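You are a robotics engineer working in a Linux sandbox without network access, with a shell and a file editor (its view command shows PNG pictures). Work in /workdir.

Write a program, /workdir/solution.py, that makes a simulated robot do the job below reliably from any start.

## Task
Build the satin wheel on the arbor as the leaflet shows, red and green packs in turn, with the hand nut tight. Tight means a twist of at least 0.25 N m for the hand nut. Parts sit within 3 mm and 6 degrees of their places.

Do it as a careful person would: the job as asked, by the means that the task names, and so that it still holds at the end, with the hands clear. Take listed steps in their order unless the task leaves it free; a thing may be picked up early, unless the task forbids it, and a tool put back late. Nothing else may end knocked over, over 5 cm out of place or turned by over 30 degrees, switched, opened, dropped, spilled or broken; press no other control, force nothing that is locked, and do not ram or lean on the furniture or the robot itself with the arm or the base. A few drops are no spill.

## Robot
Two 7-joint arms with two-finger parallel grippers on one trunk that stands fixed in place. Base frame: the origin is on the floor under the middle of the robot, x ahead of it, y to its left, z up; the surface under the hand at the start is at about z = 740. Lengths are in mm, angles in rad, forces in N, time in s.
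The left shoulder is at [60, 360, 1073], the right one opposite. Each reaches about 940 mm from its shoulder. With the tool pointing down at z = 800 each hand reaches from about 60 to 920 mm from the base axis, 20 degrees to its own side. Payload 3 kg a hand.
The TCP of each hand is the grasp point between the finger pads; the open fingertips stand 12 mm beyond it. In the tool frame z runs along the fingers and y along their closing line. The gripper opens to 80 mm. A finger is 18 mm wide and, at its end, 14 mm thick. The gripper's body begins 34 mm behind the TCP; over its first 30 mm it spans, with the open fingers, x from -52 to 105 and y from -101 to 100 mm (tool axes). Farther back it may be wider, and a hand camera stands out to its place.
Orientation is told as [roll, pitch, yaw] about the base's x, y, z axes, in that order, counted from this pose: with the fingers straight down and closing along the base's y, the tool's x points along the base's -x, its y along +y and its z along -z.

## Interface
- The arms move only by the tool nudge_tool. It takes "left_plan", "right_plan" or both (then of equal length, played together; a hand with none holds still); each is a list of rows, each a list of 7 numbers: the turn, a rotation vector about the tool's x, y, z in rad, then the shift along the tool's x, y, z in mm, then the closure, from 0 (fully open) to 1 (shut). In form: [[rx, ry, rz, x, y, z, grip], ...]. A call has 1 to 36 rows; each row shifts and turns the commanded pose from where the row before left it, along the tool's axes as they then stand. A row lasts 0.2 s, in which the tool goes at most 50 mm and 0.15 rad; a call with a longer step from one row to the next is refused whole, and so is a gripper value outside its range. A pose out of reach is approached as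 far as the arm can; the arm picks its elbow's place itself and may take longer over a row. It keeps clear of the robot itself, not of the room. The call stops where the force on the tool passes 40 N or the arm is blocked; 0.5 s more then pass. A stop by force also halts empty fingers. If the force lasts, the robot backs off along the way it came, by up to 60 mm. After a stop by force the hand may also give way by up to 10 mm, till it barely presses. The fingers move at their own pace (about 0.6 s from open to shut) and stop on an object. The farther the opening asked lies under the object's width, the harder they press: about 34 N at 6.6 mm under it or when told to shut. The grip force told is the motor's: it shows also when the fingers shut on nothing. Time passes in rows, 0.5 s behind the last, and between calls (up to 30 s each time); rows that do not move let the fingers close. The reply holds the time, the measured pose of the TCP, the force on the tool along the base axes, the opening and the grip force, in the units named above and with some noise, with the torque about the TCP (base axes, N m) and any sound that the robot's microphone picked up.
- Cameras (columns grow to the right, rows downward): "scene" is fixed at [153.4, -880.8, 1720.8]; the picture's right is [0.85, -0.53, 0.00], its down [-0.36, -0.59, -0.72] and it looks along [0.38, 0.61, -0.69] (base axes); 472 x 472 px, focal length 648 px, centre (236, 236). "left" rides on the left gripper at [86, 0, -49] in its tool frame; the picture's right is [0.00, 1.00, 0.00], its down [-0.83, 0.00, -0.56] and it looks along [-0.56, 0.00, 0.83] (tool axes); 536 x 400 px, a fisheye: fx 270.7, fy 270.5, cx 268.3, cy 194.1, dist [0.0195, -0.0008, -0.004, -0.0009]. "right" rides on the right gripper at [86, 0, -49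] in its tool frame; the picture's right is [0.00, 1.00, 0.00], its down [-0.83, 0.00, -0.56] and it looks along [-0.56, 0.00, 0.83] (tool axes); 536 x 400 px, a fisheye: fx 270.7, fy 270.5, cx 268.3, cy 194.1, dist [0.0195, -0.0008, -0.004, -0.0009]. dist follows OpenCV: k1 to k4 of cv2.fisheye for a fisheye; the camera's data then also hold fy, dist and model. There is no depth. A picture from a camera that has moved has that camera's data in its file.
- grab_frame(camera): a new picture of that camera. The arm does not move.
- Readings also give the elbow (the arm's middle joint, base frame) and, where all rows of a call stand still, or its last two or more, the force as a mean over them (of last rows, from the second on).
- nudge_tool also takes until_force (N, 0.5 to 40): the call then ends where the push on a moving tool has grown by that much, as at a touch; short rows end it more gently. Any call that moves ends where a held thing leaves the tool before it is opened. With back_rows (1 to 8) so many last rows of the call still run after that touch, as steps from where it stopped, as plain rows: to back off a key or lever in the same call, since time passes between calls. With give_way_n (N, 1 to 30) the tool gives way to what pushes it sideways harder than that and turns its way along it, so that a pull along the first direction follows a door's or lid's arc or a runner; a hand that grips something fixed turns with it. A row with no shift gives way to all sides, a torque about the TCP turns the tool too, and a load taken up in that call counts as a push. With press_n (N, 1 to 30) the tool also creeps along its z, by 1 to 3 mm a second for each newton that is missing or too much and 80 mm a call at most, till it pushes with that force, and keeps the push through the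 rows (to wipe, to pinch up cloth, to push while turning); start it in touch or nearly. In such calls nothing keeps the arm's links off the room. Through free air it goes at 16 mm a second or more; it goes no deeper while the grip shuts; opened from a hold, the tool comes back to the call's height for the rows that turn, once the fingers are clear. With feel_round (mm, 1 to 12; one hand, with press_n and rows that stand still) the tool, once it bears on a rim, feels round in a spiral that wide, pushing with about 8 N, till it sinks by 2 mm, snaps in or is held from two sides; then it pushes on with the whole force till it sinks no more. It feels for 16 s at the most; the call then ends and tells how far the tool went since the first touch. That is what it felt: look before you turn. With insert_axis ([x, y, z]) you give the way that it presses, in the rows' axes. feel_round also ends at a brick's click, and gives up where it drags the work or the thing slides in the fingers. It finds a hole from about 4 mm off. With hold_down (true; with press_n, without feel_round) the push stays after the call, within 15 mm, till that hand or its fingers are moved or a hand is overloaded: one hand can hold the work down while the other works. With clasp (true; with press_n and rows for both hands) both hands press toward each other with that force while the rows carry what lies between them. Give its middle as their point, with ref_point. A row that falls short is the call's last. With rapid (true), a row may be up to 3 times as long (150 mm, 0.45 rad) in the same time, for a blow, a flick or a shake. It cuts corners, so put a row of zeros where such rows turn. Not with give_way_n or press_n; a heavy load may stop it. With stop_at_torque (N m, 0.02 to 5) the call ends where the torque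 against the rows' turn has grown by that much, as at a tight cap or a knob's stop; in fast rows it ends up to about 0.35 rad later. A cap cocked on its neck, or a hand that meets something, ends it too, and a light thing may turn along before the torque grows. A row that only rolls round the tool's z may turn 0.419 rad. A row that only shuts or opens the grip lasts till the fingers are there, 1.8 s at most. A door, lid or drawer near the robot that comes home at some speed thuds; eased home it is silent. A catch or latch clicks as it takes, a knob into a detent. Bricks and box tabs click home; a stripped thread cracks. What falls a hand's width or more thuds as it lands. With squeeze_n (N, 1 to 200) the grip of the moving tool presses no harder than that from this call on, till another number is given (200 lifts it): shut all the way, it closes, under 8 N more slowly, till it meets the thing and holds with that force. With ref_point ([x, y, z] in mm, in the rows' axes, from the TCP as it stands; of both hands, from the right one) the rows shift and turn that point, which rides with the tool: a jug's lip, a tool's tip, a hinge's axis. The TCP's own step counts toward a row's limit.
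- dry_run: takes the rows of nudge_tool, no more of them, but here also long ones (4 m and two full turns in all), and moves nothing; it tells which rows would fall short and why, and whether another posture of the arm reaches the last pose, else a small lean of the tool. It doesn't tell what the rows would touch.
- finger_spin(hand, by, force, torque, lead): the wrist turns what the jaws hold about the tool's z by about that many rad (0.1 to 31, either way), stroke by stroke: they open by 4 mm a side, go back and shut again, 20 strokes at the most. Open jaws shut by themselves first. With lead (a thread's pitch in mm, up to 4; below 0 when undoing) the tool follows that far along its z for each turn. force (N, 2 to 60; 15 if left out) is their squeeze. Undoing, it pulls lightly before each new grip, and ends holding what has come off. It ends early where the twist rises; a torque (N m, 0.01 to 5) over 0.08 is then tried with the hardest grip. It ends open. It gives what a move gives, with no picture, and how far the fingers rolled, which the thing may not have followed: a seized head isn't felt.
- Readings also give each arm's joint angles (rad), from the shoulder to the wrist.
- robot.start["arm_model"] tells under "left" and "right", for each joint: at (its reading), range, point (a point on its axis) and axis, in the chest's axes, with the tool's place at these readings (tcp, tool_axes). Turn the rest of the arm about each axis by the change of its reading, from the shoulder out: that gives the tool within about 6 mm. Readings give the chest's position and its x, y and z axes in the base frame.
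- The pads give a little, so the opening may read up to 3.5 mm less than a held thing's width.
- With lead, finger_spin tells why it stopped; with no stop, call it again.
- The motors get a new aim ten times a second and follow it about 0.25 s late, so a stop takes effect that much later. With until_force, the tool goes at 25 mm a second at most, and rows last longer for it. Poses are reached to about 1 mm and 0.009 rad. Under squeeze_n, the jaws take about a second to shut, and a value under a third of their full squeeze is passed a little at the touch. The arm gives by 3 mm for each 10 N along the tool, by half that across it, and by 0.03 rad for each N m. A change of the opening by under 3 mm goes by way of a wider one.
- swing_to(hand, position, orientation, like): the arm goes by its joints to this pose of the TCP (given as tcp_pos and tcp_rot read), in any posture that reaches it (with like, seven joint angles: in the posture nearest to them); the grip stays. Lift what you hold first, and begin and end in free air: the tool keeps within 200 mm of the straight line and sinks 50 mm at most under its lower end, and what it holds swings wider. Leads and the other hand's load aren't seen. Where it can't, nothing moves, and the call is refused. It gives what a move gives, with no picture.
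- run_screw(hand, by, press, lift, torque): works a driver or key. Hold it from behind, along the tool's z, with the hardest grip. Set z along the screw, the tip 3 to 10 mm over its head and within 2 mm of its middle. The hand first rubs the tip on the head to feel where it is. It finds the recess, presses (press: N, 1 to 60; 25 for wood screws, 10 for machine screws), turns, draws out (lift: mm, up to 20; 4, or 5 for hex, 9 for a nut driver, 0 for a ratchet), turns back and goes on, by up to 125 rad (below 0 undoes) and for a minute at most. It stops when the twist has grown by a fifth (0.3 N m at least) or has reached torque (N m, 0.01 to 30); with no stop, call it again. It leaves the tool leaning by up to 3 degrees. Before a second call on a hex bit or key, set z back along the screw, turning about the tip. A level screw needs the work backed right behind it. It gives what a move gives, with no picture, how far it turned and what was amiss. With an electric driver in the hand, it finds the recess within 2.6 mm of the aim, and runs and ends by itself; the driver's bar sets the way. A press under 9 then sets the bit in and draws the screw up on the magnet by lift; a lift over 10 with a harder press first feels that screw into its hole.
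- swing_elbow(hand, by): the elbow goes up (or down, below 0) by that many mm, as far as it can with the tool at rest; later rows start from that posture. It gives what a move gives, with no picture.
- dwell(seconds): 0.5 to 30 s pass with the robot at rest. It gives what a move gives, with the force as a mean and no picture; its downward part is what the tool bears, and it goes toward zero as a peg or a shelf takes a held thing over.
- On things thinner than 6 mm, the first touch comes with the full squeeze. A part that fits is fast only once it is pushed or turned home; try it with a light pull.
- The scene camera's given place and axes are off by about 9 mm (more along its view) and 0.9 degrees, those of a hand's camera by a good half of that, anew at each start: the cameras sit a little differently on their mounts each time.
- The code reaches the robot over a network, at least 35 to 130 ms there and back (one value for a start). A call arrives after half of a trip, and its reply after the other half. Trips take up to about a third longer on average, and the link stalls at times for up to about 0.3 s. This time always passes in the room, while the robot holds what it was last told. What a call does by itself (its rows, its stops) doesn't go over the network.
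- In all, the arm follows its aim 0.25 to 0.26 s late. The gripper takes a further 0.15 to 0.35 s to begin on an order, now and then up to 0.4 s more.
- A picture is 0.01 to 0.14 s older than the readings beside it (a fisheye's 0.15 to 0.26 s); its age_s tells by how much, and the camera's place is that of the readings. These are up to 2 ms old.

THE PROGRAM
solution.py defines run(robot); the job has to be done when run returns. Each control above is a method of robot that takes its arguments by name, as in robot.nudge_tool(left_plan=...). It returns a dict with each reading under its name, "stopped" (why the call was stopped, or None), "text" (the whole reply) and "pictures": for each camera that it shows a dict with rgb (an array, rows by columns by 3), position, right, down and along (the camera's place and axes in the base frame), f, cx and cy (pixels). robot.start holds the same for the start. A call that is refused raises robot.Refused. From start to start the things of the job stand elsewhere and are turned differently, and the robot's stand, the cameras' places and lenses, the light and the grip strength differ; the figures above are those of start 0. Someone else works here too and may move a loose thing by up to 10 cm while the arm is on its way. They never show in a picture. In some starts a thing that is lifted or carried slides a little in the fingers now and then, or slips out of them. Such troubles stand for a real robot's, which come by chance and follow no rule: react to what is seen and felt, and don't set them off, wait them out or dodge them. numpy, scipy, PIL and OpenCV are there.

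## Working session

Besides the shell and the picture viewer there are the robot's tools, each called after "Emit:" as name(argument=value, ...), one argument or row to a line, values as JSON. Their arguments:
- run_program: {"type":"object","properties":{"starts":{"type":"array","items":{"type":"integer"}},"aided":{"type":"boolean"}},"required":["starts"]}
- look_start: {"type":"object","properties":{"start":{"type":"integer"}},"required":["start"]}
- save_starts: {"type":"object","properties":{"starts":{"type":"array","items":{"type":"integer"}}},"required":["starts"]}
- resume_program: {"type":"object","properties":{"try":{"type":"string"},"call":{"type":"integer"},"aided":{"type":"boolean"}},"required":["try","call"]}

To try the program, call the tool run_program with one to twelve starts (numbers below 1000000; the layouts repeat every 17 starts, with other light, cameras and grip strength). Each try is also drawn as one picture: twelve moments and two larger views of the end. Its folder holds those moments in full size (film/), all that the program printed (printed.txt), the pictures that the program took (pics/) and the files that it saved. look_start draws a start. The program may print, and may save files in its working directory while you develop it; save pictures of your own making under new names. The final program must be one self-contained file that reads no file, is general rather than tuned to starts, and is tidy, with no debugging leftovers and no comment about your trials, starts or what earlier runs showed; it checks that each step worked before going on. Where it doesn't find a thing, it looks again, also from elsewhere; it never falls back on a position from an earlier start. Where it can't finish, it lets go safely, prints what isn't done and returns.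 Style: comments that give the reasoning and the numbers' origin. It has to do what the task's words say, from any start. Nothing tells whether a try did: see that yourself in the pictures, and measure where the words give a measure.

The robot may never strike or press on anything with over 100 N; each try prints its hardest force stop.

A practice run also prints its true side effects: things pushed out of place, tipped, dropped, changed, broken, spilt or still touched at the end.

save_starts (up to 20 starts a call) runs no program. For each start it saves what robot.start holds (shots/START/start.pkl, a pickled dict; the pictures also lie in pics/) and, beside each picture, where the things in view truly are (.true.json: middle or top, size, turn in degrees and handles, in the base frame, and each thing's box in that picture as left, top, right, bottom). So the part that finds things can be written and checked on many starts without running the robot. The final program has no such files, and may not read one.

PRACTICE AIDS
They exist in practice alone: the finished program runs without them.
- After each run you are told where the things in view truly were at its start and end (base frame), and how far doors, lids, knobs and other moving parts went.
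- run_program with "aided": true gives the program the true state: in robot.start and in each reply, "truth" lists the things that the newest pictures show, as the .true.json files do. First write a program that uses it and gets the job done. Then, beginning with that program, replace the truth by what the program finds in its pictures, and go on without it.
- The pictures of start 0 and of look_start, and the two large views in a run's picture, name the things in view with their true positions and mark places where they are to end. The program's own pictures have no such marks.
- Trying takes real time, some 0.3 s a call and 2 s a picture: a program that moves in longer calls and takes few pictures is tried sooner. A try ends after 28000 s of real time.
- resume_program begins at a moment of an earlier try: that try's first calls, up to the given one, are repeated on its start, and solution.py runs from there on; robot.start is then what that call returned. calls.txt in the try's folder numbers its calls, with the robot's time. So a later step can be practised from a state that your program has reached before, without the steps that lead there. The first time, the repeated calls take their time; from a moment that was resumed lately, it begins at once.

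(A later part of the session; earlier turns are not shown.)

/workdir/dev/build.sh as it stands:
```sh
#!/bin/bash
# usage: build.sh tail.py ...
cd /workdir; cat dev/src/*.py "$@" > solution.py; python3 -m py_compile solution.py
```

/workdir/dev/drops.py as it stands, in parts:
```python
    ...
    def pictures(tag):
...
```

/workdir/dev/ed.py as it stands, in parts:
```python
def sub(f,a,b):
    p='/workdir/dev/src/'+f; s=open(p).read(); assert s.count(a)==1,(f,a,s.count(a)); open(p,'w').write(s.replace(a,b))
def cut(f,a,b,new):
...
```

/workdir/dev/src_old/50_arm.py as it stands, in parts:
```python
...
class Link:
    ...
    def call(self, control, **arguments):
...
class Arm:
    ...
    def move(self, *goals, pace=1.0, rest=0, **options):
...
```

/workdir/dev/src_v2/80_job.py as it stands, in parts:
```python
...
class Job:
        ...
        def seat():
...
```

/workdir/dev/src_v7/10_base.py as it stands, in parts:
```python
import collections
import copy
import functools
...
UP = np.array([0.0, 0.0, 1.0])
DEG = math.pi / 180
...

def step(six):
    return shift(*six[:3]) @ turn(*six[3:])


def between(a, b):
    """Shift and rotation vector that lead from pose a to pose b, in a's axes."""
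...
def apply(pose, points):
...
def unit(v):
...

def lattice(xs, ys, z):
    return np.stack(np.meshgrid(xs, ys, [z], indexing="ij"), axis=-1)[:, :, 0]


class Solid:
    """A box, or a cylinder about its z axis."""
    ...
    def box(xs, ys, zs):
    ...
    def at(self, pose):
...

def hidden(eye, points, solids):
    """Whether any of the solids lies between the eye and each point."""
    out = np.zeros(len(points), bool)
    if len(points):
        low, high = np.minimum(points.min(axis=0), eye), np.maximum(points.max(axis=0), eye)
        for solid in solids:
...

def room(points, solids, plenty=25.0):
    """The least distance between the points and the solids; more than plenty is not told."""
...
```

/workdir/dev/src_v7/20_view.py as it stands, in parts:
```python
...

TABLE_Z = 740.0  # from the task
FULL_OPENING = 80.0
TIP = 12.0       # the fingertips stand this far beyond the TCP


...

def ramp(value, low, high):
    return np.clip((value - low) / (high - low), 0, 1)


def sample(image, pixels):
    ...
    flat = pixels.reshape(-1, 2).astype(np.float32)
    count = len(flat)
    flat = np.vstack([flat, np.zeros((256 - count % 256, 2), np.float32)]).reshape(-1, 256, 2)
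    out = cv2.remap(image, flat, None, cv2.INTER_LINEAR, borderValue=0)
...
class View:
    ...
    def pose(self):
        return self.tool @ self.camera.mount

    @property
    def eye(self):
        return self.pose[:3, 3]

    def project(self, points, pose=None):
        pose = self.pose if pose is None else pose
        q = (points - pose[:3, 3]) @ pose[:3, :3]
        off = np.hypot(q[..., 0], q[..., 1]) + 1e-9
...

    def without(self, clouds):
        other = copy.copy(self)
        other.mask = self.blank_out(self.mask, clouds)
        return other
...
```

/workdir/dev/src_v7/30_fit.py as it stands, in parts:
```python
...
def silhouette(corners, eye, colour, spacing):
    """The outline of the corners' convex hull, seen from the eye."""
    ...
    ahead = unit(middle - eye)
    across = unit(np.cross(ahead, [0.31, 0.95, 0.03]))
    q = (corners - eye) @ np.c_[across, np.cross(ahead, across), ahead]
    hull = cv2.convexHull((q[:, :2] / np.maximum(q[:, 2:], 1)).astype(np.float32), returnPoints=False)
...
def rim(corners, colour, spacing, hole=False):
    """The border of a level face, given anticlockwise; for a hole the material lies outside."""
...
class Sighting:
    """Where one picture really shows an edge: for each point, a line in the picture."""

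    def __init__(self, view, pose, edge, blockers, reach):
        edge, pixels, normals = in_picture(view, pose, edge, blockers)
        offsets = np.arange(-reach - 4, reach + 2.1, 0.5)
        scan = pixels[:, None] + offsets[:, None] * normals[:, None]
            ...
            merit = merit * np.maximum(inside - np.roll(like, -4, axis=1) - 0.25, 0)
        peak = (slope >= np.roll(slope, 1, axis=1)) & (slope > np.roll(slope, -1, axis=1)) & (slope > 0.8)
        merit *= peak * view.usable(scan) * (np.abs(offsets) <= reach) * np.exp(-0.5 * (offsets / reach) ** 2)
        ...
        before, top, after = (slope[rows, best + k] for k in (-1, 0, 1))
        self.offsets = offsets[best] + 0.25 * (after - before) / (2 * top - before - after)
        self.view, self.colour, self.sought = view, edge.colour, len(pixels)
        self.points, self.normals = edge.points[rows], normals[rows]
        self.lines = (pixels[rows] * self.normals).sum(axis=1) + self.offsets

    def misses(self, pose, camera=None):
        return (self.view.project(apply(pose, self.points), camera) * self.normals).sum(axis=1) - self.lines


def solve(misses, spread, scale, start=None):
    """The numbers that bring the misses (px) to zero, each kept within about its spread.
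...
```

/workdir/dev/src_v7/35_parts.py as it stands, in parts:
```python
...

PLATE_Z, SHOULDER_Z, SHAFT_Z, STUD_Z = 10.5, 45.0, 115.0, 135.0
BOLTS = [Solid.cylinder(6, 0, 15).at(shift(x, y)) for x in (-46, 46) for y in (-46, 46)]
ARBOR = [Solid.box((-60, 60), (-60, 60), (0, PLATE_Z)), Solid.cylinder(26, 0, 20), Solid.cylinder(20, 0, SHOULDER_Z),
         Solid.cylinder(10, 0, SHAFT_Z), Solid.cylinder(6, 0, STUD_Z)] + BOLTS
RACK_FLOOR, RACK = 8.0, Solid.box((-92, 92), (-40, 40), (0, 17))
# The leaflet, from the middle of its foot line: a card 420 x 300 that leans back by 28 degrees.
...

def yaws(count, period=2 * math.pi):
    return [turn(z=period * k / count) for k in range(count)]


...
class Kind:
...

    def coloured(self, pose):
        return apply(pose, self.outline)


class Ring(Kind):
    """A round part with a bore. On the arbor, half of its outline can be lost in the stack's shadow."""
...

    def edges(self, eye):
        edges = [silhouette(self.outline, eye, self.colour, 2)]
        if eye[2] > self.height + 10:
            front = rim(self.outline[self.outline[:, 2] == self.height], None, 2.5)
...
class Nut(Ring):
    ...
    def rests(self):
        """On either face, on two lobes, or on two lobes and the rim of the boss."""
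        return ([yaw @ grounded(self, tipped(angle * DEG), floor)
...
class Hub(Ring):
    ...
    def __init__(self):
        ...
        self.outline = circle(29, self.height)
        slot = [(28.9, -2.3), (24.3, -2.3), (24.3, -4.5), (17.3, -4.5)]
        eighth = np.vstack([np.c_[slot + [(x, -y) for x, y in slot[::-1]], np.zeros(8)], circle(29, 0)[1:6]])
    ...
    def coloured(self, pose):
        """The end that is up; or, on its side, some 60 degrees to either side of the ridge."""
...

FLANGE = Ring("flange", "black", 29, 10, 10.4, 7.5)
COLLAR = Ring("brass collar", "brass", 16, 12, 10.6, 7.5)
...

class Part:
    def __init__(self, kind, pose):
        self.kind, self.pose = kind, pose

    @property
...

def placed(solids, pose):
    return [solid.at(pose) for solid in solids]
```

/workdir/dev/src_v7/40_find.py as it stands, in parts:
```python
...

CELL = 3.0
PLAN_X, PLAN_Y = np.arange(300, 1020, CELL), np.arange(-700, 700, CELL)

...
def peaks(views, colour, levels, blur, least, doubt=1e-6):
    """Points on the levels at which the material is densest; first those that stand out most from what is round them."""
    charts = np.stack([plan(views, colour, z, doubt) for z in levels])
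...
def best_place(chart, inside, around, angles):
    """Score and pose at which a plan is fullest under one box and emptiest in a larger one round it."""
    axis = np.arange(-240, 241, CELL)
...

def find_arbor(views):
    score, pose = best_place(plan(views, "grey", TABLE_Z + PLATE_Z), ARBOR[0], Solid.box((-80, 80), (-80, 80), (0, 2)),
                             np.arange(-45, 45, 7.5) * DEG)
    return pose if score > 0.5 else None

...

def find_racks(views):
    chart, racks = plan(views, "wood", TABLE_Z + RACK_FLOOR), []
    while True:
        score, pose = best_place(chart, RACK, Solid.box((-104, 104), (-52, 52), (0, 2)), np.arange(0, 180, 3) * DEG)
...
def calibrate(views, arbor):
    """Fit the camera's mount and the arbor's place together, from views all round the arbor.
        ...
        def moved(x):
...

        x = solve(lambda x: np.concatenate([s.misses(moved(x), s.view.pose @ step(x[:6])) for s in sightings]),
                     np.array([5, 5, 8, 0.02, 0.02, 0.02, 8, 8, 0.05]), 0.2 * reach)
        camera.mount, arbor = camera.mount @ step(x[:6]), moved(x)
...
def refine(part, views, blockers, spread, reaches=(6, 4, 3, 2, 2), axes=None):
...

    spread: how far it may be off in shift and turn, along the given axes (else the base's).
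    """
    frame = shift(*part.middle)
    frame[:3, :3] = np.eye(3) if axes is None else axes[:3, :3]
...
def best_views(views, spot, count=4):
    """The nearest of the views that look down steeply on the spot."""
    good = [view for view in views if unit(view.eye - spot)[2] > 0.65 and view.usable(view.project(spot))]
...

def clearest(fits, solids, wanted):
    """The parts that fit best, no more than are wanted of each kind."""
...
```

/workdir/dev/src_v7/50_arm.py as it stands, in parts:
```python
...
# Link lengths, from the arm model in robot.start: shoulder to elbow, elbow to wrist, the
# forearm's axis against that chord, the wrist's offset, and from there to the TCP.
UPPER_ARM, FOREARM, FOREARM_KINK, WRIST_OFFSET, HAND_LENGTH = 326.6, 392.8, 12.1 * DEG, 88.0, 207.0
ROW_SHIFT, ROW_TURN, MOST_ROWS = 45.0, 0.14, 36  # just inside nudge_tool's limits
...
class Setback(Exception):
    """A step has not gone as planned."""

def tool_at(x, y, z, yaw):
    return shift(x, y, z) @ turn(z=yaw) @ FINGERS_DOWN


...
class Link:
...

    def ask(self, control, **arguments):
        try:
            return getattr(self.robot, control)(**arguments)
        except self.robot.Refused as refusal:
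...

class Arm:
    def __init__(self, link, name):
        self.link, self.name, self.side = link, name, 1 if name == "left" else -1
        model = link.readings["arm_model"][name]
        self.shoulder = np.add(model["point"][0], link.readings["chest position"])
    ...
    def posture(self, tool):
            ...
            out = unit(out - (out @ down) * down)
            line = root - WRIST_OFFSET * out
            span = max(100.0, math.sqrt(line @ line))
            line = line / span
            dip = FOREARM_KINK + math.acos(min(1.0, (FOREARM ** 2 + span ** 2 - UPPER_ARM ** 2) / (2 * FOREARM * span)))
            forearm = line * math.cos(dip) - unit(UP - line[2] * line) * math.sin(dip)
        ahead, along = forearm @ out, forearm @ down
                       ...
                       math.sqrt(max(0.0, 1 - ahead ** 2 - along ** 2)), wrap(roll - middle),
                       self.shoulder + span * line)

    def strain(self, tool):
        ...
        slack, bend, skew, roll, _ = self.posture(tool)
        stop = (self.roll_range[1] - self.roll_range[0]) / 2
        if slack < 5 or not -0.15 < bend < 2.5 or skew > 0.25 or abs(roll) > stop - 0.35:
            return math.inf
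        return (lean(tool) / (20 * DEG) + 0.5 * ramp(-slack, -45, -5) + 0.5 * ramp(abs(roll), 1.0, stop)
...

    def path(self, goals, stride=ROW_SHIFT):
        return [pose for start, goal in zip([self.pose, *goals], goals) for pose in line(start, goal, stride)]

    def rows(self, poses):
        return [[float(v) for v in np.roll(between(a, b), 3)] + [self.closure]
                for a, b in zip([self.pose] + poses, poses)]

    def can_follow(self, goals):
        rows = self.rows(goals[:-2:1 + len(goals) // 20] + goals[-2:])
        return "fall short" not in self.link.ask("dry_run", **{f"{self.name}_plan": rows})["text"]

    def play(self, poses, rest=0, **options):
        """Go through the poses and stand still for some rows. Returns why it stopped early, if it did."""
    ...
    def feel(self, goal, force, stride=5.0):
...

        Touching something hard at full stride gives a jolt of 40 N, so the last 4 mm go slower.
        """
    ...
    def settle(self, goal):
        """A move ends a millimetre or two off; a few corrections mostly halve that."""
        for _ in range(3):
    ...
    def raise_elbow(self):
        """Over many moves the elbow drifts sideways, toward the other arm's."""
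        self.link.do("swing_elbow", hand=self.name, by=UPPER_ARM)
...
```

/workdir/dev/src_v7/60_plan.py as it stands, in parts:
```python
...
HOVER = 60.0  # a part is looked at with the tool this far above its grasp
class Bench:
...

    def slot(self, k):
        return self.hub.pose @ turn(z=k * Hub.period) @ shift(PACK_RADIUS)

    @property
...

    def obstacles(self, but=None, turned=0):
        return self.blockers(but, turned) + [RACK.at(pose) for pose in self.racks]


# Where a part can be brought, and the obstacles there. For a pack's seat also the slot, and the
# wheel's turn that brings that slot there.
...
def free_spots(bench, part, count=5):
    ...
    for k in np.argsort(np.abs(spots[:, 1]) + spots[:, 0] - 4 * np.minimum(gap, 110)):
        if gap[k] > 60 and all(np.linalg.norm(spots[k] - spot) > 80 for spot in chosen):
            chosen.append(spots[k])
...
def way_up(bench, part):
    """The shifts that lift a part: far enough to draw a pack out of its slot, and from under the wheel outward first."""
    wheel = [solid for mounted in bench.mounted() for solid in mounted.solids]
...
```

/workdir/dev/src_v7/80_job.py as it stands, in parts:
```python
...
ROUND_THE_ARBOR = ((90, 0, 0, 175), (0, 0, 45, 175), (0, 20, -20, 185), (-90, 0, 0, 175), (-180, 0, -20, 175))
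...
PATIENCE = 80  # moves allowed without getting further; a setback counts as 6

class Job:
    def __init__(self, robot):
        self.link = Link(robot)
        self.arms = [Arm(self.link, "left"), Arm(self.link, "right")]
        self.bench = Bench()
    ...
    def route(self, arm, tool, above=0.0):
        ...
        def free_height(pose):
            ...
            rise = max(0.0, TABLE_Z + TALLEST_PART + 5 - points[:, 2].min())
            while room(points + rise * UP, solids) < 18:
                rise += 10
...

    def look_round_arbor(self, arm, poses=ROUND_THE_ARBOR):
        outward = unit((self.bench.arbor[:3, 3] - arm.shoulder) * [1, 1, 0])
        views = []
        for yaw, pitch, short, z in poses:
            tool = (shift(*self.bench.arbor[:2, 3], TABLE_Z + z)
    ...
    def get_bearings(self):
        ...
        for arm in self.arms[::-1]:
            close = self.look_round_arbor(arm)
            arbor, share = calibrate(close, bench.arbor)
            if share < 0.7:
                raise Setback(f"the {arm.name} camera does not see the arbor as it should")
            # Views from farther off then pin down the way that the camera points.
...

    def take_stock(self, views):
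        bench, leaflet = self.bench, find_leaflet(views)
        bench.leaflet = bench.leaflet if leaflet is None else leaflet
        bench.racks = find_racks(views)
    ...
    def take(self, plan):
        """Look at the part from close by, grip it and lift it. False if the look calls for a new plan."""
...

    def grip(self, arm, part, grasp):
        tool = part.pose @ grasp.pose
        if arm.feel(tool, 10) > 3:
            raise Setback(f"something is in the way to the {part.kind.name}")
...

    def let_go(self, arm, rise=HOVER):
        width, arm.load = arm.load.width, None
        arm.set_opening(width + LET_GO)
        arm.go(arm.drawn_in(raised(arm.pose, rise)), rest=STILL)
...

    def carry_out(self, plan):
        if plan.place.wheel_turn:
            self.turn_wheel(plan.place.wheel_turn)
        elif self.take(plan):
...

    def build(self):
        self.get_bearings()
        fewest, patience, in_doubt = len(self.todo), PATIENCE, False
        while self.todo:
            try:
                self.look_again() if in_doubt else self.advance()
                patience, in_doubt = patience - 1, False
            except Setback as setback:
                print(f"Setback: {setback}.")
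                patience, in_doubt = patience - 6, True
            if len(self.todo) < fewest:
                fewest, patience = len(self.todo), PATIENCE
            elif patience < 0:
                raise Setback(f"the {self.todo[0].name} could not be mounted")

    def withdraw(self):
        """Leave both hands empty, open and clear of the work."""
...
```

```bash
cd /workdir; cat > /tmp/e2.py <<'EOF'
exec(open('/workdir/dev/ed.py').read())
import re
def rx(f,a,b):
    p='/workdir/dev/src/'+f; s=open(p).read(); t=re.sub(a,b,s); assert t!=s,(f,a); open(p,'w').write(t)

# ---- base
sub('10_base.py','import collections\n','''"""Build the satin wheel on its arbor: flange, hub, four red and four green packs, flange, collar, hand nut.

The hand cameras do all the looking. A survey of the table finds the arbor, and both cameras are
calibrated on it. Each part is found by its colour and pinned down by fitting its shape to the
edges in the pictures. For each step the easiest arm, grasp and seat are chosen; a part that lies
awkwardly is first put down where it is easier to take. A part is looked at before it is gripped,
in the fingers, and on its seat. After any setback the hands are emptied, the table is surveyed
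anew, and the job goes on from what is seen.
"""

import collections
''')
sub('10_base.py','''def step(six):
''','''def step(six):
    """The pose of a shift and a rotation vector."""
''')
sub('10_base.py','''def lattice(xs, ys, z):
''','''def lattice(xs, ys, z):
    """A level grid of points."""
''')
sub('10_base.py','''def hidden(eye, points, solids):''','''def placed(solids, pose):
    return [solid.at(pose) for solid in solids]


def hidden(eye, points, solids):''')
sub('35_parts.py','''        return self


def placed(solids, pose):
    return [solid.at(pose) for solid in solids]
''','''        return self
''')
sub('10_base.py','''TABLE_Z = 740.0  # from the task
FULL_OPENING = 80.0
TIP = 12.0       # the fingertips stand this far beyond the TCP
''','''# From the task: the table's height, the widest opening, and how far the fingertips stand beyond the TCP.
TABLE_Z, FULL_OPENING, TIP = 740.0, 80.0, 12.0
''')

# ---- view
sub('20_view.py','''def ramp(value, low, high):
''','''def ramp(value, low, high):
    """0 up to low, 1 from high on, and a straight line between."""
''')
sub('20_view.py','''    count = len(flat)
''','''    count = len(flat)  # remap takes under 32768 rows, so the list is folded into rows of 256
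''')
sub('20_view.py','''    def project(self, points, pose=None):
''','''    def project(self, points, pose=None):
        """Pixels of the points, by OpenCV's fisheye model; with a pose, as if the camera stood there."""
''')
sub('20_view.py','''    def without(self, clouds):
''','''    def without(self, clouds):
        """The same view with some things blanked out."""
''')

# ---- fit
sub('30_fit.py','''    across = unit(np.cross(ahead, [0.31, 0.95, 0.03]))
''','''    across = unit(np.cross(ahead, [0.31, 0.95, 0.03]))  # any direction will do that is not the line of sight
''')
sub('30_fit.py','''    """Where one picture really shows an edge: for each point, a line in the picture."""
''','''    """Where one picture really shows an edge: for each point, a line in the picture.

    It is sought across the edge, in half pixels, up to the reach (px) from where it is expected.
    """
''')
sub('30_fit.py','''        peak = (slope >=''','''        # A step of under 0.8 grey levels per half pixel could be grain. Nearer steps are preferred.
        peak = (slope >=''')
sub('30_fit.py','''        self.offsets = offsets[best] + 0.25 * (after - before) / (2 * top - before - after)
''','''        found = offsets[best] + 0.25 * (after - before) / (2 * top - before - after)  # the top of a parabola
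''')
sub('30_fit.py','+ self.offsets','+ found')
sub('30_fit.py','''    def misses(self, pose, camera=None):
''','''    def misses(self, pose, camera=None):
        """How far (px) the points would lie from their lines with the shape in that pose."""
''')

# ---- parts
sub('35_parts.py','''PLATE_Z, SHOULDER_Z,''','''# The arbor, bolted down: a square plate, a foot with a shoulder, the 20 mm shaft and the M12 stud.
PLATE_Z, SHOULDER_Z,''')
sub('35_parts.py','''RACK_FLOOR, RACK =''','''# A wooden rack for packs: a board with low ribs.
RACK_FLOOR, RACK =''')
sub('35_parts.py','''def yaws(count, period=2 * math.pi):
''','''def yaws(count, period=2 * math.pi):
    """Evenly spread turns about the z axis."""
''')
sub('35_parts.py','''    def coloured(self, pose):
        return apply(pose, self.outline)''','''    def coloured(self, pose):
        """The corners of what shows the part's colour when it has that pose."""
        return apply(pose, self.outline)''')
sub('35_parts.py','''    def edges(self, eye):
        edges = [silhouette(self.outline, eye, self.colour, 2)]''','''    def edges(self, eye):
        """The outline; from above also the top's front edge, the bore's mouth and what shows of its far end."""
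        edges = [silhouette(self.outline, eye, self.colour, 2)]''')
sub('35_parts.py','''    def edges(self, eye):
        edges = super().edges(eye)''','''    def edges(self, eye):
        """From below, the boss hides a part of the outline and shows its own rim."""
        edges = super().edges(eye)''')
sub('35_parts.py','''        """On either face, on two lobes, or on two lobes and the rim of the boss."""''',
 '''        """On either face, on two lobes, or on two lobes and the rim of the boss (tipped by 59 degrees)."""''')
sub('35_parts.py','''        slot = [(28.9''','''        # Half of a T-slot, from its mouth inward: 4.6 mm wide at the neck and 9 in the chamber.
        slot = [(28.9''')
sub('35_parts.py','''    def edges(self, eye):
        # Seen from the foot's side''','''    def edges(self, eye):
        """The fleece's outline and its seam with the clamp; from close by also the foot's edges."""
        # Seen from the foot's side''')
sub('35_parts.py','''FLANGE = Ring(''','''# Radius, height, bore, and the height at which the pads bear with the fingertips just off the table.
FLANGE = Ring(''')
sub('35_parts.py','''class Part:
''','''class Part:
    """One thing of a kind, and where it is."""

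''')

# ---- find
rx('40_find.py','PLAN_([XY])',r'MAP_\1'); rx('40_find.py',r'\bplan\(','colour_map(')
sub('40_find.py','''CELL = 3.0
''','''CELL = 3.0  # the grid of the maps, about two pixels of a survey picture; they cover what the arms reach
''')
sub('40_find.py','''    """Points on the levels at which the material is densest; first those that stand out most from what is round them."""''',
'''    """Points on the levels at which the material is densest, those first that stand out most."""''')
sub('40_find.py','at which a plan is fullest','at which a map is fullest')
sub('40_find.py','''def find_arbor(views):
    score, pose = best_place(colour_map(views, "grey", TABLE_Z + PLATE_Z), ARBOR[0], Solid.box((-80, 80), (-80, 80), (0, 2)),
                             np.arange(-45, 45, 7.5) * DEG)''','''def find_arbor(views):
    """Its plate is the only grey square of that size with bare table round it."""
    score, pose = best_place(colour_map(views, "grey", TABLE_Z + PLATE_Z), ARBOR[0],
                             Solid.box((-80, 80), (-80, 80), (0, 2)), np.arange(-45, 45, 7.5) * DEG)''')
sub('40_find.py','''def find_racks(views):
''','''def find_racks(views):
    """The score asked for is low, as packs can cover a good part of a rack."""
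''')
sub('40_find.py','''        x = solve(lambda x: np.concatenate([s.misses(moved(x), s.view.pose @ step(x[:6])) for s in sightings]),
                     np.array(''','''        # The spreads: the mount's errors that the task tells, and those of a place read off a map.
        x = solve(lambda x: np.concatenate([s.misses(moved(x), s.view.pose @ step(x[:6])) for s in sightings]),
                  np.array(''')
sub('40_find.py','''    spread: how far it may be off in shift and turn, along the given axes (else the base's).
''','''    spread: how far it may be off in shift and turn, along the given axes (else the base's).
    reaches: how far (px) the edges are sought in each round.
''')
sub('40_find.py','''    """The nearest of the views that look down steeply on the spot."""''','''    """The nearest of the views that look down on the spot at 40 degrees or more."""''')
sub('40_find.py','''def clearest(''','''def clearest(''')

# ---- arm
rx('50_arm.py',r'line = root','chord = root')
sub('50_arm.py','''math.sqrt(line @ line))
            line = line / span''','''math.sqrt(chord @ chord))
            chord = chord / span''')
sub('50_arm.py','forearm = line * math.cos(dip) - unit(UP - line[2] * line) * math.sin(dip)','forearm = chord * math.cos(dip) - unit(UP - chord[2] * chord) * math.sin(dip)')
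sub('50_arm.py','self.shoulder + span * line','self.shoulder + span * chord')
sub('50_arm.py',"forearm's axis against that chord","forearm's axis against that line")
sub('50_arm.py','''def tool_at(x, y, z, yaw):
''','''def tool_at(x, y, z, yaw):
    """The tool's pose with the fingers straight down."""
''')
sub('50_arm.py','''    def ask(self, control, **arguments):
''','''    def ask(self, control, **arguments):
        """Call a control; a refusal is a setback like any other."""
''')
sub('50_arm.py','''class Arm:
''','''class Arm:
    """One arm with its hand and camera."""

''')
sub('50_arm.py','''        stop = (self.roll_range[1] - self.roll_range[0]) / 2
''','''        stop = (self.roll_range[1] - self.roll_range[0]) / 2
        # The limits keep some 20 degrees off the wrist's stops, which leaves room for corrections.
''')
sub('50_arm.py','''    def path(self, goals, stride=ROW_SHIFT):
''','''    def path(self, goals, stride=ROW_SHIFT):
        """The poses, one for each row, of straight moves from here through the goals."""
''')
sub('50_arm.py','''    def rows(self, poses):
''','''    def rows(self, poses):
        """The rows of nudge_tool that lead from here through the poses."""
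''')
sub('50_arm.py','''    def can_follow(self, goals):
''','''    def can_follow(self, goals):
        """Ask the robot itself; a long way is thinned out to fit into one call."""
''')
sub('50_arm.py','''        Touching something hard at full stride gives a jolt of 40 N, so the last 4 mm go slower.''','''        A stop takes effect 0.25 s late, which is 6 mm at full stride; so the last 4 mm go slower.''')
sub('50_arm.py','''        """A move ends a millimetre or two off; a few corrections mostly halve that."""''','''        """Correct the place where it matters: a bore or a slot has under a millimetre of play."""''')
sub('50_arm.py','''        """Over many moves the elbow drifts sideways, toward the other arm's."""''','''        """Keep the elbow from drifting sideways, toward the other arm's."""''')

# ---- plan
sub('60_plan.py','''    """The shifts that lift a part: far enough to draw a pack out of its slot, and from under the wheel outward first."""''','''    """The shifts that lift a part high enough to leave a slot; from under the wheel it goes outward first."""''')
sub('60_plan.py','''# Where a part can be brought, and the obstacles there.''','''# Costs are in the units of Arm.strain throughout: 1 is as bad as tilting the hand by 20 degrees.
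# Where a part can be brought, and the obstacles there.''')
sub('60_plan.py','''    def slot(self, k):
''','''    def slot(self, k):
        """The pose of a pack in that slot."""
''')
sub('60_plan.py','''    def obstacles(self, but=None, turned=0):
''','''    def obstacles(self, but=None, turned=0):
        """The solids that the hand has to keep clear of."""
''')
sub('60_plan.py','''        if gap[k] > 60 and all(''','''        # 60 mm is what half of a pack and an open finger need.
        if gap[k] > 60 and all(''')

# ---- job
sub('80_job.py','''class Job:
''','''class Job:
    """The steps of the leaflet, each checked by eye, and the ways back from a setback."""

''')
sub('80_job.py','''            while room(points + rise * UP, solids) < 18:''','''            while room(points + rise * UP, solids) < 18:  # the arm cuts corners, and a load can slide''')
sub('80_job.py','''    def look_round_arbor(self, arm, poses=ROUND_THE_ARBOR):
''','''    def look_round_arbor(self, arm):
        """Close pictures of the arbor from all sides."""
''')
sub('80_job.py','for yaw, pitch, short, z in poses:','for yaw, pitch, short, z in ROUND_THE_ARBOR:')
sub('80_job.py','''            close = self.look_round_arbor(arm)
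            arbor, share = calibrate(close, bench.arbor)
            if share < 0.7:
''','''            close, mount = self.look_round_arbor(arm), arm.camera.mount
            arbor, share = calibrate(close, bench.arbor)
            if share < 0.7:
                arm.camera.mount = mount
''')
sub('80_job.py','''    def take_stock(self, views):
''','''    def take_stock(self, views):
        """Find the leaflet, the racks, and those of the parts still to go on that are not known yet."""
''')
sub('80_job.py','''    def grip(self, arm, part, grasp):
''','''    def grip(self, arm, part, grasp):
        """Go down with the fingers open, shut them on the part, and lift it."""
''')
sub('80_job.py','''    def let_go(self, arm, rise=HOVER):
''','''    def let_go(self, arm, rise=HOVER):
        """Open the fingers a little, and draw them up."""
''')
sub('80_job.py','''    def carry_out(self, plan):
''','''    def carry_out(self, plan):
        """Make one move. If the wheel has to be turned for it, that is all: the plan is then made anew."""
''')
cut('80_job.py','    def build(self):','    def withdraw(self):','''    def build(self):
        """Go on until all is mounted, or until nothing brings the job further."""
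        fewest, patience, action = len(self.todo), PATIENCE, self.get_bearings
        while self.todo:
            try:
                action()
                patience, action = patience - 1, self.advance
            except Setback as setback:
                print(f"Setback: {setback}.")
                patience, action = patience - 6, action if action == self.get_bearings else self.look_again
            if len(self.todo) < fewest:
                fewest, patience = len(self.todo), PATIENCE
            elif patience < 0:
                raise Setback(f"the {self.todo[0].name} could not be mounted")

''')
EOF
python3 /tmp/e2.py && dev/build.sh && awk 'length>120{print FILENAME":"FNR": "length}' dev/src/*.py; grep -n "look_round_arbor" dev/*.py | grep -v final_v4 | head
```

```text
dev/drops.py:16:        job.look_round_arbor(arm,((90,0,60,195),(45,0,60,195),(0,0,110,195),(-45,0,60,195),(-90,0,60,195),(-135,0,0,195),(-180,0,-20,195)))Traceback (most recent call last):
  File "/tmp/e2.py", line 39, in <module>
    sub('10_base.py','''TABLE_Z = 740.0  # from the task
    ~~~^^^^^^^^^^^^^^^^^^^^^^^^^^^^^^^^^^^^^^^^^^^^^^^^^
    FULL_OPENING = 80.0
    ^^^^^^^^^^^^^^^^^^^
    ...<2 lines>...
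    TABLE_Z, FULL_OPENING, TIP = 740.0, 80.0, 12.0
    ^^^^^^^^^^^^^^^^^^^^^^^^^^^^^^^^^^^^^^^^^^^^^^
    ''')
    ^^^^
  File "<string>", line 2, in sub
AssertionError: ('10_base.py', 'TABLE_Z = 740.0  # from the task\nFULL_OPENING = 80.0\nTIP = 12.0       # the fingertips stand this far beyond the TCP\n', 0)
```

```bash
cd /workdir; grep -l "^TABLE_Z" dev/src/*; cp dev/src_v7/* dev/src/; sed -i "s/sub('10_base.py','''TABLE_Z/sub('20_view.py','''TABLE_Z/" /tmp/e2.py; python3 /tmp/e2.py 2>&1 | tail -3 && dev/build.sh && awk 'length>120{print FILENAME":"FNR": "length}' dev/src/*.py
```

```text
dev/src/20_view.py
```

```bash
cd /workdir; cp -r dev/src dev/src_v8; dev/build.sh dev/harness.py dev/stress.py; wc -l solution.py
```

```text
2122 solution.py
```

Emit:
run_program(
  starts=[65,66,67,68,69,70],
  aided=true,
)

```text
start 65: the program ran to its end; ended at 1580 s after 1071 calls; force stops 0; side effects: none; picture: runs/025_start65/film.png
truly, at the start (base frame, mm): wheel flange middle [598.0, 31.0, 745.0], turned -164.0 degrees; wheel flange middle [702.0, -142.0, 745.0], turned 178.0 degrees; slotted hub middle [496.0, 198.0, 760.0], turned 64.0 degrees; red fleece pack middle [798.0, 224.0, 760.0], turned -165.0 degrees; red fleece pack middle [512.0, 23.0, 760.0], turned -44.0 degrees; red fleece pack middle [780.0, 151.0, 760.0], turned 41.0 degrees; red fleece pack middle [512.0, 111.0, 760.0], turned 48.0 degrees; green fleece pack middle [564.0, -39.0, 760.0], turned 176.0 degrees; green fleece pack middle [785.0, -342.0, 760.0], turned -65.0 degrees; green fleece pack middle [654.0, -80.0, 760.0], turned -172.0 degrees; green fleece pack middle [516.0, -325.0, 760.0], turned 61.0 degrees; brass collar middle [628.0, 123.0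, 746.0], turned 162.0 degrees; hand nut middle [840.0, 3.0, 753.0], turned 73.0 degrees; pack rack middle [685.0, -280.0, 748.0], turned -90.0 degrees; pack rack middle [685.0, 340.0, 748.0], turned -90.0 degrees
truly, at the end (base frame, mm): wheel flange middle [720.0, 30.0, 790.0], turned -109.0 degrees; wheel flange middle [720.0, 30.0, 840.0], turned 178.0 degrees; slotted hub middle [720.0, 31.0, 815.0], turned 180.0 degrees; red fleece pack middle [720.0, -17.0, 814.0], turned -90.0 degrees; red fleece pack middle [672.0, 31.0, 814.0], turned 180.0 degrees; red fleece pack middle [720.0, 78.0, 814.0], turned 90.0 degrees; red fleece pack middle [767.0, 30.0, 814.0], turned 0.0 degrees; green fleece pack middle [753.0, 64.0, 814.0], turned 45.0 degrees; green fleece pack middle [686.0, -3.0, 814.0], turned -135.0 degrees; green fleece pack middle [753.0, -4.0, 814.0], turned -45.0 degrees; green fleece pack middle [686.0, 64.0, 814.0], turned 135.0 degrees; brass collar middle [687.0, 54.0, 846.0], turned 159.0 degrees; hand nut middle [448.0, -121.0, 753.0], turned -180.0 degrees; leaflet middle [1003.0, 97.0, 873.0], turned -84.0 degrees; pack rack middle [685.0, 340.0, 748.0], turned -90.0 degrees; pack rack middle [685.0, -280.0, 748.0], turned -90.0 degrees
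Setback: the green pack is not in the fingers.
Setback: the green pack is not in the fingers.
Setback: the red pack is not in the fingers.
Setback: the brass collar is not in the fingers.
Setback: no brass collar is seen.
Setback: no brass collar is seen.
harness quit ('no brass collar is seen',)
cpu 86 calls 1071

start 66: the program ran to its end; ended at 1788 s after 1209 calls; force stops 0; side effects: none; picture: runs/025_start66/film.png
truly, at the start (base frame, mm): wheel flange middle [619.0, 163.0, 745.0], turned 93.0 degrees; wheel flange middle [760.0, -17.0, 745.0], turned -77.0 degrees; slotted hub middle [746.0, 305.0, 760.0], turned -47.0 degrees; red fleece pack middle [753.0, 154.0, 760.0], turned 133.0 degrees; red fleece pack middle [853.0, 357.0, 760.0], turned -56.0 degrees; red fleece pack middle [521.0, 176.0, 760.0], turned -130.0 degrees; red fleece pack middle [529.0, 271.0, 760.0], turned -24.0 degrees; green fleece pack middle [552.0, -186.0, 748.0], turned 100.0 degrees; green fleece pack middle [462.0, -277.0, 760.0], turned -9.0 degrees; green fleece pack middle [716.0, -244.0, 760.0], turned -133.0 degrees; green fleece pack middle [904.0, -299.0, 760.0], turned 120.0 degrees; brass collar middle [469.0, 48.0, 746.0], turned 177.0 degrees; hand nut middle [637.0, -128.0, 753.0], turned 10.0 degrees; pack rack middle [635.0, 340.0, 748.0], turned -90.0 degrees; pack rack middle [623.0, -273.0, 748.0], turned -94.0 degrees
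truly, at the end (base frame, mm): wheel flange middle [670.0, 30.0, 840.0], turned 88.0 degrees; wheel flange middle [670.0, 30.0, 790.0], turned -170.0 degrees; slotted hub middle [670.0, 30.0, 815.0], turned -133.0 degrees; red fleece pack middle [668.0, 78.0, 814.0], turned 92.0 degrees; red fleece pack middle [622.0, 29.0, 814.0], turned -178.0 degrees; red fleece pack middle [718.0, 31.0, 814.0], turned 2.0 degrees; red fleece pack middle [671.0, -18.0, 814.0], turned -88.0 degrees; green fleece pack middle [705.0, -3.0, 814.0], turned -43.0 degrees; green fleece pack middle [635.0, 63.0, 814.0], turned 137.0 degrees; green fleece pack middle [637.0, -5.0, 814.0], turned -133.0 degrees; green fleece pack middle [703.0, 65.0, 814.0], turned 47.0 degrees; brass collar middle [670.0, 30.0, 851.0], turned -132.0 degrees; hand nut middle [634.0, -16.0, 847.0], turned 170.0 degrees; leaflet middle [929.0, 87.0, 873.0], turned -88.0 degrees; pack rack middle [635.0, 340.0, 748.0], turned -90.0 degrees; pack rack middle [624.0, -273.0, 748.0], turned -94.0 degrees
Setback: the green pack is not in the fingers.
Setback: the green pack is not in the fingers.
Setback: the green pack is not in the fingers.
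Setback: the green pack is not in the fingers.
Setback: the flange is not in the fingers.
Setback: the brass collar is not in the fingers.
Setback: the hand nut is not in the fingers.
Setback: the hand nut is not in the fingers.
Setback: the hand nut is not in the fingers.
Setback: no hand nut is seen.
Setback: no hand nut is seen.
harness quit ('no hand nut is seen',)
cpu 116 calls 1209

start 67: the program ran to its end; ended at 2672 s after 1979 calls; force stops 0; side effects: none; picture: runs/025_start67/film.png
truly, at the start (base frame, mm): wheel flange middle [464.0, 405.0, 745.0], turned 76.0 degrees; wheel flange middle [494.0, -163.0, 745.0], turned -53.0 degrees; slotted hub middle [684.0, 167.0, 760.0], turned 141.0 degrees; red fleece pack middle [578.0, 151.0, 760.0], turned 4.0 degrees; red fleece pack middle [747.0, 256.0, 760.0], turned -97.0 degrees; red fleece pack middle [763.0, 344.0, 760.0], turned -124.0 degrees; red fleece pack middle [470.0, 82.0, 760.0], turned -96.0 degrees; green fleece pack middle [765.0, -113.0, 760.0], turned 13.0 degrees; green fleece pack middle [574.0, -23.0, 760.0], turned -109.0 degrees; green fleece pack middle [462.0, -327.0, 760.0], turned 105.0 degrees; green fleece pack middle [764.0, -188.0, 760.0], turned 155.0 degrees; brass collar middle [782.0, 82.0, 746.0], turned 36.0 degrees; hand nut middle [789.0, -38.0, 753.0], turned -104.0 degrees; pack rack middle [635.0, -280.0, 748.0], turned -90.0 degrees
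truly, at the end (base frame, mm): wheel flange middle [670.0, 30.0, 790.0], turned -5.0 degrees; wheel flange middle [450.0, -1.0, 745.0], turned 87.0 degrees; slotted hub middle [670.0, 31.0, 815.0], turned 137.0 degrees; red fleece pack middle [672.0, -17.0, 814.0], turned -88.0 degrees; red fleece pack middle [718.0, 33.0, 814.0], turned 2.0 degrees; red fleece pack middle [668.0, 78.0, 814.0], turned 92.0 degrees; red fleece pack middle [623.0, 29.0, 814.0], turned -178.0 degrees; green fleece pack middle [703.0, 66.0, 814.0], turned 47.0 degrees; green fleece pack middle [511.0, -91.0, 760.0], turned -30.0 degrees; green fleece pack middle [451.0, -151.0, 760.0], turned -60.0 degrees; green fleece pack middle [449.0, 119.0, 760.0], turned -30.0 degrees; brass collar middle [567.0, -4.0, 756.0], turned -41.0 degrees; hand nut middle [451.0, 239.0, 753.0], turned 30.0 degrees; pack rack middle [635.0, 340.0, 748.0], turned -90.0 degrees; pack rack middle [635.0, -280.0, 748.0], turned -90.0 degrees
Setback: the green pack is not in the fingers.
Setback: the green pack is not in the fingers.
Setback: the red pack is not in the fingers.
Setback: the brass collar is not in the fingers.
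Stopped, as the green pack could not be mounted. Not mounted: green pack, green pack, green pack, flange, brass collar, hand nut.
cpu 163 calls 1979

start 68: the program ran to its end; ended at 651 s after 435 calls; force stops 0; side effects: none; picture: runs/025_start68/film.png
truly, at the start (base frame, mm): wheel flange middle [788.0, 371.0, 745.0], turned 77.0 degrees; wheel flange middle [709.0, 137.0, 745.0], turned 99.0 degrees; slotted hub middle [741.0, -214.0, 760.0], turned -109.0 degrees; red fleece pack middle [789.0, 256.0, 760.0], turned 108.0 degrees; red fleece pack middle [473.0, 138.0, 760.0], turned 17.0 degrees; red fleece pack middle [550.0, 36.0, 760.0], turned 14.0 degrees; red fleece pack middle [810.0, 12.0, 760.0], turned 94.0 degrees; green fleece pack middle [712.0, -128.0, 760.0], turned -38.0 degrees; green fleece pack middle [475.0, -254.0, 760.0], turned 98.0 degrees; green fleece pack middle [585.0, -177.0, 760.0], turned 3.0 degrees; green fleece pack middle [747.0, -351.0, 760.0], turned -125.0 degrees; brass collar middle [510.0, -103.0, 746.0], turned -57.0 degrees; hand nut middle [555.0, -255.0, 753.0], turned 89.0 degrees; pack rack middle [635.0, 290.0, 748.0], turned -90.0 degrees; pack rack middle [635.0, -330.0, 748.0], turned -90.0 degrees
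truly, at the end (base frame, mm): wheel flange middle [670.0, -20.0, 790.0], turned -18.0 degrees; wheel flange middle [709.0, 137.0, 745.0], turned 99.0 degrees; slotted hub middle [670.0, -20.0, 815.0], turned -88.0 degrees; red fleece pack middle [623.0, -21.0, 814.0], turned -178.0 degrees; red fleece pack middle [672.0, -68.0, 814.0], turned -88.0 degrees; red fleece pack middle [718.0, -18.0, 814.0], turned 2.0 degrees; red fleece pack middle [669.0, 28.0, 814.0], turned 92.0 degrees; green fleece pack middle [712.0, -128.0, 760.0], turned -38.0 degrees; green fleece pack middle [703.0, 15.0, 814.0], turned 47.0 degrees; green fleece pack middle [454.0, -3.0, 760.0], turned -30.0 degrees; green fleece pack middle [747.0, -351.0, 760.0], turned -125.0 degrees; brass collar middle [510.0, -103.0, 746.0], turned -57.0 degrees; hand nut middle [555.0, -255.0, 753.0], turned 89.0 degrees; pack rack middle [635.0, 290.0, 748.0], turned -90.0 degrees; pack rack middle [635.0, -330.0, 748.0], turned -90.0 degrees
Setback: the green pack is not in the fingers.
Setback: the green pack is not in the fingers.
Setback: the left arm did not arrive: out of reach.
Setback: the left arm has no free way.
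Setback: the left arm has no free way.
harness quit ('the left arm has no free way',)
cpu 40 calls 435

start 69: the program ran to its end; ended at 1706 s after 1018 calls; force stops 0; side effects: none; picture: runs/025_start69/film.png
truly, at the start (base frame, mm): wheel flange middle [737.0, -119.0, 745.0], turned 109.0 degrees; wheel flange middle [611.0, 100.0, 745.0], turned 11.0 degrees; slotted hub middle [806.0, 157.0, 760.0], turned 69.0 degrees; red fleece pack middle [759.0, 416.0, 768.0], turned -43.0 degrees; red fleece pack middle [611.0, 190.0, 760.0], turned -116.0 degrees; red fleece pack middle [892.0, 330.0, 760.0], turned -7.0 degrees; red fleece pack middle [673.0, 12.0, 760.0], turned 73.0 degrees; green fleece pack middle [640.0, -180.0, 760.0], turned -172.0 degrees; green fleece pack middle [845.0, -311.0, 760.0], turned 32.0 degrees; green fleece pack middle [654.0, -434.0, 760.0], turned 50.0 degrees; green fleece pack middle [875.0, -190.0, 760.0], turned 40.0 degrees; brass collar middle [725.0, 141.0, 746.0], turned 7.0 degrees; hand nut middle [610.0, -48.0, 753.0], turned 31.0 degrees; pack rack middle [735.0, -280.0, 748.0], turned -90.0 degrees; pack rack middle [719.0, 330.0, 748.0], turned -88.0 degrees
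truly, at the end (base frame, mm): wheel flange middle [770.0, 30.0, 840.0], turned 130.0 degrees; wheel flange middle [770.0, 30.0, 790.0], turned -179.0 degrees; slotted hub middle [770.0, 31.0, 815.0], turned 90.0 degrees; red fleece pack middle [770.0, -17.0, 814.0], turned -91.0 degrees; red fleece pack middle [723.0, 31.0, 814.0], turned 180.0 degrees; red fleece pack middle [818.0, 30.0, 814.0], turned 0.0 degrees; red fleece pack middle [770.0, 78.0, 814.0], turned 90.0 degrees; green fleece pack middle [804.0, 64.0, 814.0], turned 45.0 degrees; green fleece pack middle [737.0, -3.0, 814.0], turned -134.0 degrees; green fleece pack middle [804.0, -3.0, 814.0], turned -45.0 degrees; green fleece pack middle [737.0, 64.0, 814.0], turned 135.0 degrees; brass collar middle [770.0, 30.0, 851.0], turned 47.0 degrees; hand nut middle [770.0, 30.0, 870.0], turned -1.0 degrees; pack rack middle [718.0, 330.0, 748.0], turned -88.0 degrees
Setback: the hub is not in the fingers.
Setback: the flange is not in the fingers.
Setback: the flange is not in the fingers.
Setback: the flange is not in the fingers.
Setback: the brass collar is not in the fingers.
Setback: the hand nut is not in the fingers.
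Setback: the hand nut is not in the fingers.
The wheel is built and the hand nut is tight.
cpu 94 calls 1018

start 70: the program ran to its end; ended at 1484 s after 884 calls; force stops 0; side effects: none; picture: runs/025_start70/film.png
truly, at the start (base frame, mm): wheel flange middle [834.0, 220.0, 745.0], turned 39.0 degrees; wheel flange middle [812.0, -181.0, 745.0], turned -34.0 degrees; slotted hub middle [627.0, 63.0, 760.0], turned -50.0 degrees; red fleece pack middle [545.0, 261.0, 760.0], turned 28.0 degrees; red fleece pack middle [778.0, 350.0, 760.0], turned -19.0 degrees; red fleece pack middle [623.0, 244.0, 760.0], turned 101.0 degrees; red fleece pack middle [750.0, 86.0, 760.0], turned 43.0 degrees; green fleece pack middle [596.0, -445.0, 760.0], turned 40.0 degrees; green fleece pack middle [908.0, -384.0, 760.0], turned -57.0 degrees; green fleece pack middle [877.0, -278.0, 760.0], turned 32.0 degrees; green fleece pack middle [677.0, -254.0, 768.0], turned 162.0 degrees; brass collar middle [534.0, -105.0, 746.0], turned 54.0 degrees; hand nut middle [816.0, -93.0, 753.0], turned -165.0 degrees; pack rack middle [702.0, -308.0, 748.0], turned -91.0 degrees; pack rack middle [685.0, 290.0, 748.0], turned -90.0 degrees
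truly, at the end (base frame, mm): wheel flange middle [720.0, -20.0, 840.0], turned -92.0 degrees; wheel flange middle [720.0, -20.0, 790.0], turned -41.0 degrees; slotted hub middle [720.0, -19.0, 815.0], turned -45.0 degrees; red fleece pack middle [720.0, -67.0, 814.0], turned -90.0 degrees; red fleece pack middle [672.0, -19.0, 814.0], turned 180.0 degrees; red fleece pack middle [767.0, -19.0, 814.0], turned 0.0 degrees; red fleece pack middle [720.0, 28.0, 814.0], turned 90.0 degrees; green fleece pack middle [754.0, 14.0, 814.0], turned 45.0 degrees; green fleece pack middle [686.0, 14.0, 814.0], turned 135.0 degrees; green fleece pack middle [753.0, -53.0, 814.0], turned -45.0 degrees; green fleece pack middle [686.0, -53.0, 814.0], turned -134.0 degrees; brass collar middle [720.0, -20.0, 851.0], turned -152.0 degrees; hand nut middle [720.0, -20.0, 870.0], turned 151.0 degrees; pack rack middle [701.0, -307.0, 748.0], turned -90.0 degrees; pack rack middle [685.0, 290.0, 748.0], turned -90.0 degrees
Setback: the green pack is not in the fingers.
Setback: the green pack is not in the fingers.
Setback: the flange is not in the fingers.
Setback: the brass collar is not in the fingers.
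Setback: the brass collar is not in the fingers.
Setback: the hand nut is not in the fingers.
The wheel is built and the hand nut is tight.
cpu 68 calls 884
```

```bash
cd /workdir; tail -32 runs/025_start68/debug.txt | sed 's/\["[a-z]* joints allow a turn about the tool.s z of: \(\[[^]]*\]\)"/\1/' | cut -c1-330
```

```text
   fit check_load green pack 0.69 moved [ 2.6 -0.3  1.6 -0.5 -5.1  0.3] [449.   -1.5 790.6] yaw -30.1 lean 12.3 ERR [-8.   4.5 -1.4] dyaw -0.1 tilt 176
   fit check_load green pack 0.0 moved [-0.3 -0.1 -4.  -0.1  7.7  0.1] [455.1  -4.9 780.2] yaw -30.4 lean 9.3 ERR [ -1.9   1.1 -11.8] dyaw -0.4 tilt 176
   fit check_load green pack 0.54 moved [ 4.4 -0.1 -0.1 -0.1 -2.1  0.1] [455.   -4.9 781.6] yaw -30.4 lean 1.8 ERR [ -2.    1.1 -10.4] dyaw -0.4 tilt 176
   fit check_load green pack 0.78 moved [ 5.9 -0.1  2.2 -0.2 -5.3  0.1] [454.7  -4.7 784.8] yaw -30.4 lean 3.6 ERR [-2.3  1.3 -7.2] dyaw -0.4 tilt 176
   fit check_load green pack 0.0 moved [ 2.  -0.1 -2.2 -0.   1.4  0.1] [455.4  -5.1 778.6] yaw -30.4 lean 6.9 ERR [ -1.6   0.9 -13.4] dyaw -0.4 tilt 176
   fit check_load green pack 0.89 moved [ 6.3 -0.1  4.8 -0.1 -8.9  0.1] [454.   -4.3 788.5] yaw -30.4 lean 8.6 ERR [-3.   1.7 -3.5] dyaw -0.4 tilt 176
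   fit check_load green pack 0.0 moved [-0.2 -0.2 -1.6 -0.2  3.4  0.2] [455.5  -5.2 778. ] yaw -30.4 lean 13.5 ERR [ -1.5   0.8 -14. ] dyaw -0.4 tilt 176
415 nudge l 632.8 2 [456.0, -1.1, 803.3] [-0.01, -0.368, -0.527] F [-0.5, 0.1, -1.2] w 15.8  [6.283, 0.0]]
416 nudge l 635.3 8 [455.9, -1.6, 779.6] [0.005, -0.356, -0.52] F [0.3, 0.2, -0.7] w 15.8 {'until_force': 6} [6.283, 0.0]]
417 nudge l 637.0 5 [456.3, -4.6, 773.0] [0.002, -0.347, -0.529] F [0.0, 0.1, 0.4] w 15.8 {'until_force': 4} [6.283, 0.0]]
418 nudge l 638.1 1 [456.3, -4.6, 773.0] [0.002, -0.347, -0.529] F [0.0, -0.1, 0.4] w 22.9  [6.283, 0.0]]
419 nudge l 638.9 5 [456.0, -3.6, 782.6] [-0.002, -0.353, -0.527] F [0.1, 1.1, -0.2] w 22.9  ['left hand out of reach, approached as far as the arm can: row 1 (row 1: joint 6, 7 at its end (1 is at the shoulder); short by 22.0 mm and 0.017 rad)', "left joints allow a turn about the tool's z of: [6.283, 0.0]"]
420 nudge l 639.7 5 [455.4, -1.8, 798.6] [0.002, -0.361, -0.536] F [0.9, 0.1, 0.4] w 22.9  ['left hand out of reach, approached as far as the arm can: row 1 (row 1: joint 6, 7 at its end (1 is at the shoulder); short by 10.0 mm and 0.017 rad)', "left joints allow a turn about the tool's z of: [6.283, 0.0]"]
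SETBACK the left arm did not arrive: out of reach ['advance', 'carry_out', 'put_down', 'let_go', 'go']
421 nudge l 640.5 1 [455.1, -2.0, 798.6] [0.002, -0.361, -0.536] F [-0.3, 0.8, -0.5] w 22.9  [6.283, 0.0]]
422 nudge l 641.2 2 [454.4, 1.1, 816.6] [-0.007, -0.374, -0.543] F [0.6, 0.4, -0.2] w 22.9  ['left hand out of reach, approached as far as the arm can: row 1 (row 1: joint 6, 7 at its end (1 is at the shoulder); short by 11.0 mm and 0.017 rad)', "left joints allow a turn about the tool's z of: [6.283, 0.0]"]
423 swing l 642.1 0 [454.5, 0.9, 816.6] [-0.007, -0.375, -0.543] F [0.4, -0.3, 0.2] w 22.9 {'hand': 'left', 'by': 326.6} ['left hand out of reach, approached as far as the arm can: row 1']
424 swing r 643.0 0 [460.7, -520.9, 1052.0] [-0.003, 0.0, 0.002] F [-0.3, -0.1, 0.3] w 79.9 {'hand': 'right', 'by': 326.6} ['right hand out of reach, approached as far as the arm can: row 1']
425 dry left left hand would fall short: row 1, 2, 3, 4, 5, 6, 7, 8 (row 1: joint 6, 7 at its end (1 is at the shoulder); short by 18.0 mm and 0.0 rad; another posture of the arm reaches the last pose)
SETBACK the left arm has no free way ['look_again', 'survey', 'travel', '_r', 'route']
426 nudge l 644.7 1 [454.5, 0.8, 816.6] [-0.007, -0.375, -0.543] F [-0.2, 0.4, 0.7] w 80.0  [6.283, 0.0]]
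427 nudge l 645.5 2 [454.7, 2.0, 826.3] [-0.014, -0.386, -0.539] F [0.2, -0.1, 0.5] w 80.0  ['left hand out of reach, approached as far as the arm can: row 1 (row 1: joint 6, 7 at its end (1 is at the shoulder); short by 21.0 mm and 0.0 rad)', "left joints allow a turn about the tool's z of: [6.283, 0.0]"]
428 swing l 646.4 0 [454.8, 2.1, 826.2] [-0.014, -0.386, -0.539] F [-1.0, 0.2, -1.0] w 80.0 {'hand': 'left', 'by': 326.6} ['left hand out of reach, approached as far as the arm can: row 1']
429 swing r 647.2 0 [460.7, -521.0, 1052.0] [-0.003, 0.002, 0.002] F [-0.1, 0.4, -0.7] w 79.9 {'hand': 'right', 'by': 326.6} ['right hand out of reach, approached as far as the arm can: row 1']
430 dry left left hand would fall short: row 1, 2, 3, 4, 5, 6, 7 (row 1: joint 6, 7 at its end (1 is at the shoulder); short by 22.0 mm and 0.017 rad; another posture of the arm reaches the last pose)
SETBACK the left arm has no free way ['look_again', 'survey', 'travel', '_r', 'route']
431 nudge l 648.1 1 [454.8, 2.1, 826.2] [-0.014, -0.386, -0.539] F [-0.1, 0.4, 0.9] w 80.0  [6.283, 0.0]]
432 nudge l 648.8 2 [454.6, 2.5, 835.1] [-0.014, -0.386, -0.539] F [0.7, 0.3, 0.6] w 80.0  ['left hand out of reach, approached as far as the arm can: row 1 (row 1: joint 6, 7 at its end (1 is at the shoulder); short by 20.0 mm and 0.0 rad)', "left joints allow a turn about the tool's z of: [6.283, 0.0]"]
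433 swing l 649.7 0 [454.8, 2.5, 834.9] [-0.014, -0.386, -0.539] F [0.4, -0.3, -0.4] w 80.0 {'hand': 'left', 'by': 326.6} ['left hand out of reach, approached as far as the arm can: row 1']
434 swing r 650.5 0 [460.7, -521.0, 1052.0] [-0.003, 0.002, 0.002] F [0.8, -0.3, -0.8] w 79.9 {'hand': 'right', 'by': 326.6} ['right hand out of reach, approached as far as the arm can: row 1']
435 dry left left hand would fall short: row 1, 2, 3, 4, 5, 6 (row 1: joint 6, 7 at its end (1 is at the shoulder); short by 25.0 mm and 0.017 rad; another posture of the arm reaches the last pose)
SETBACK the left arm has no free way ['look_again', 'survey', 'travel', '_r', 'route']
```

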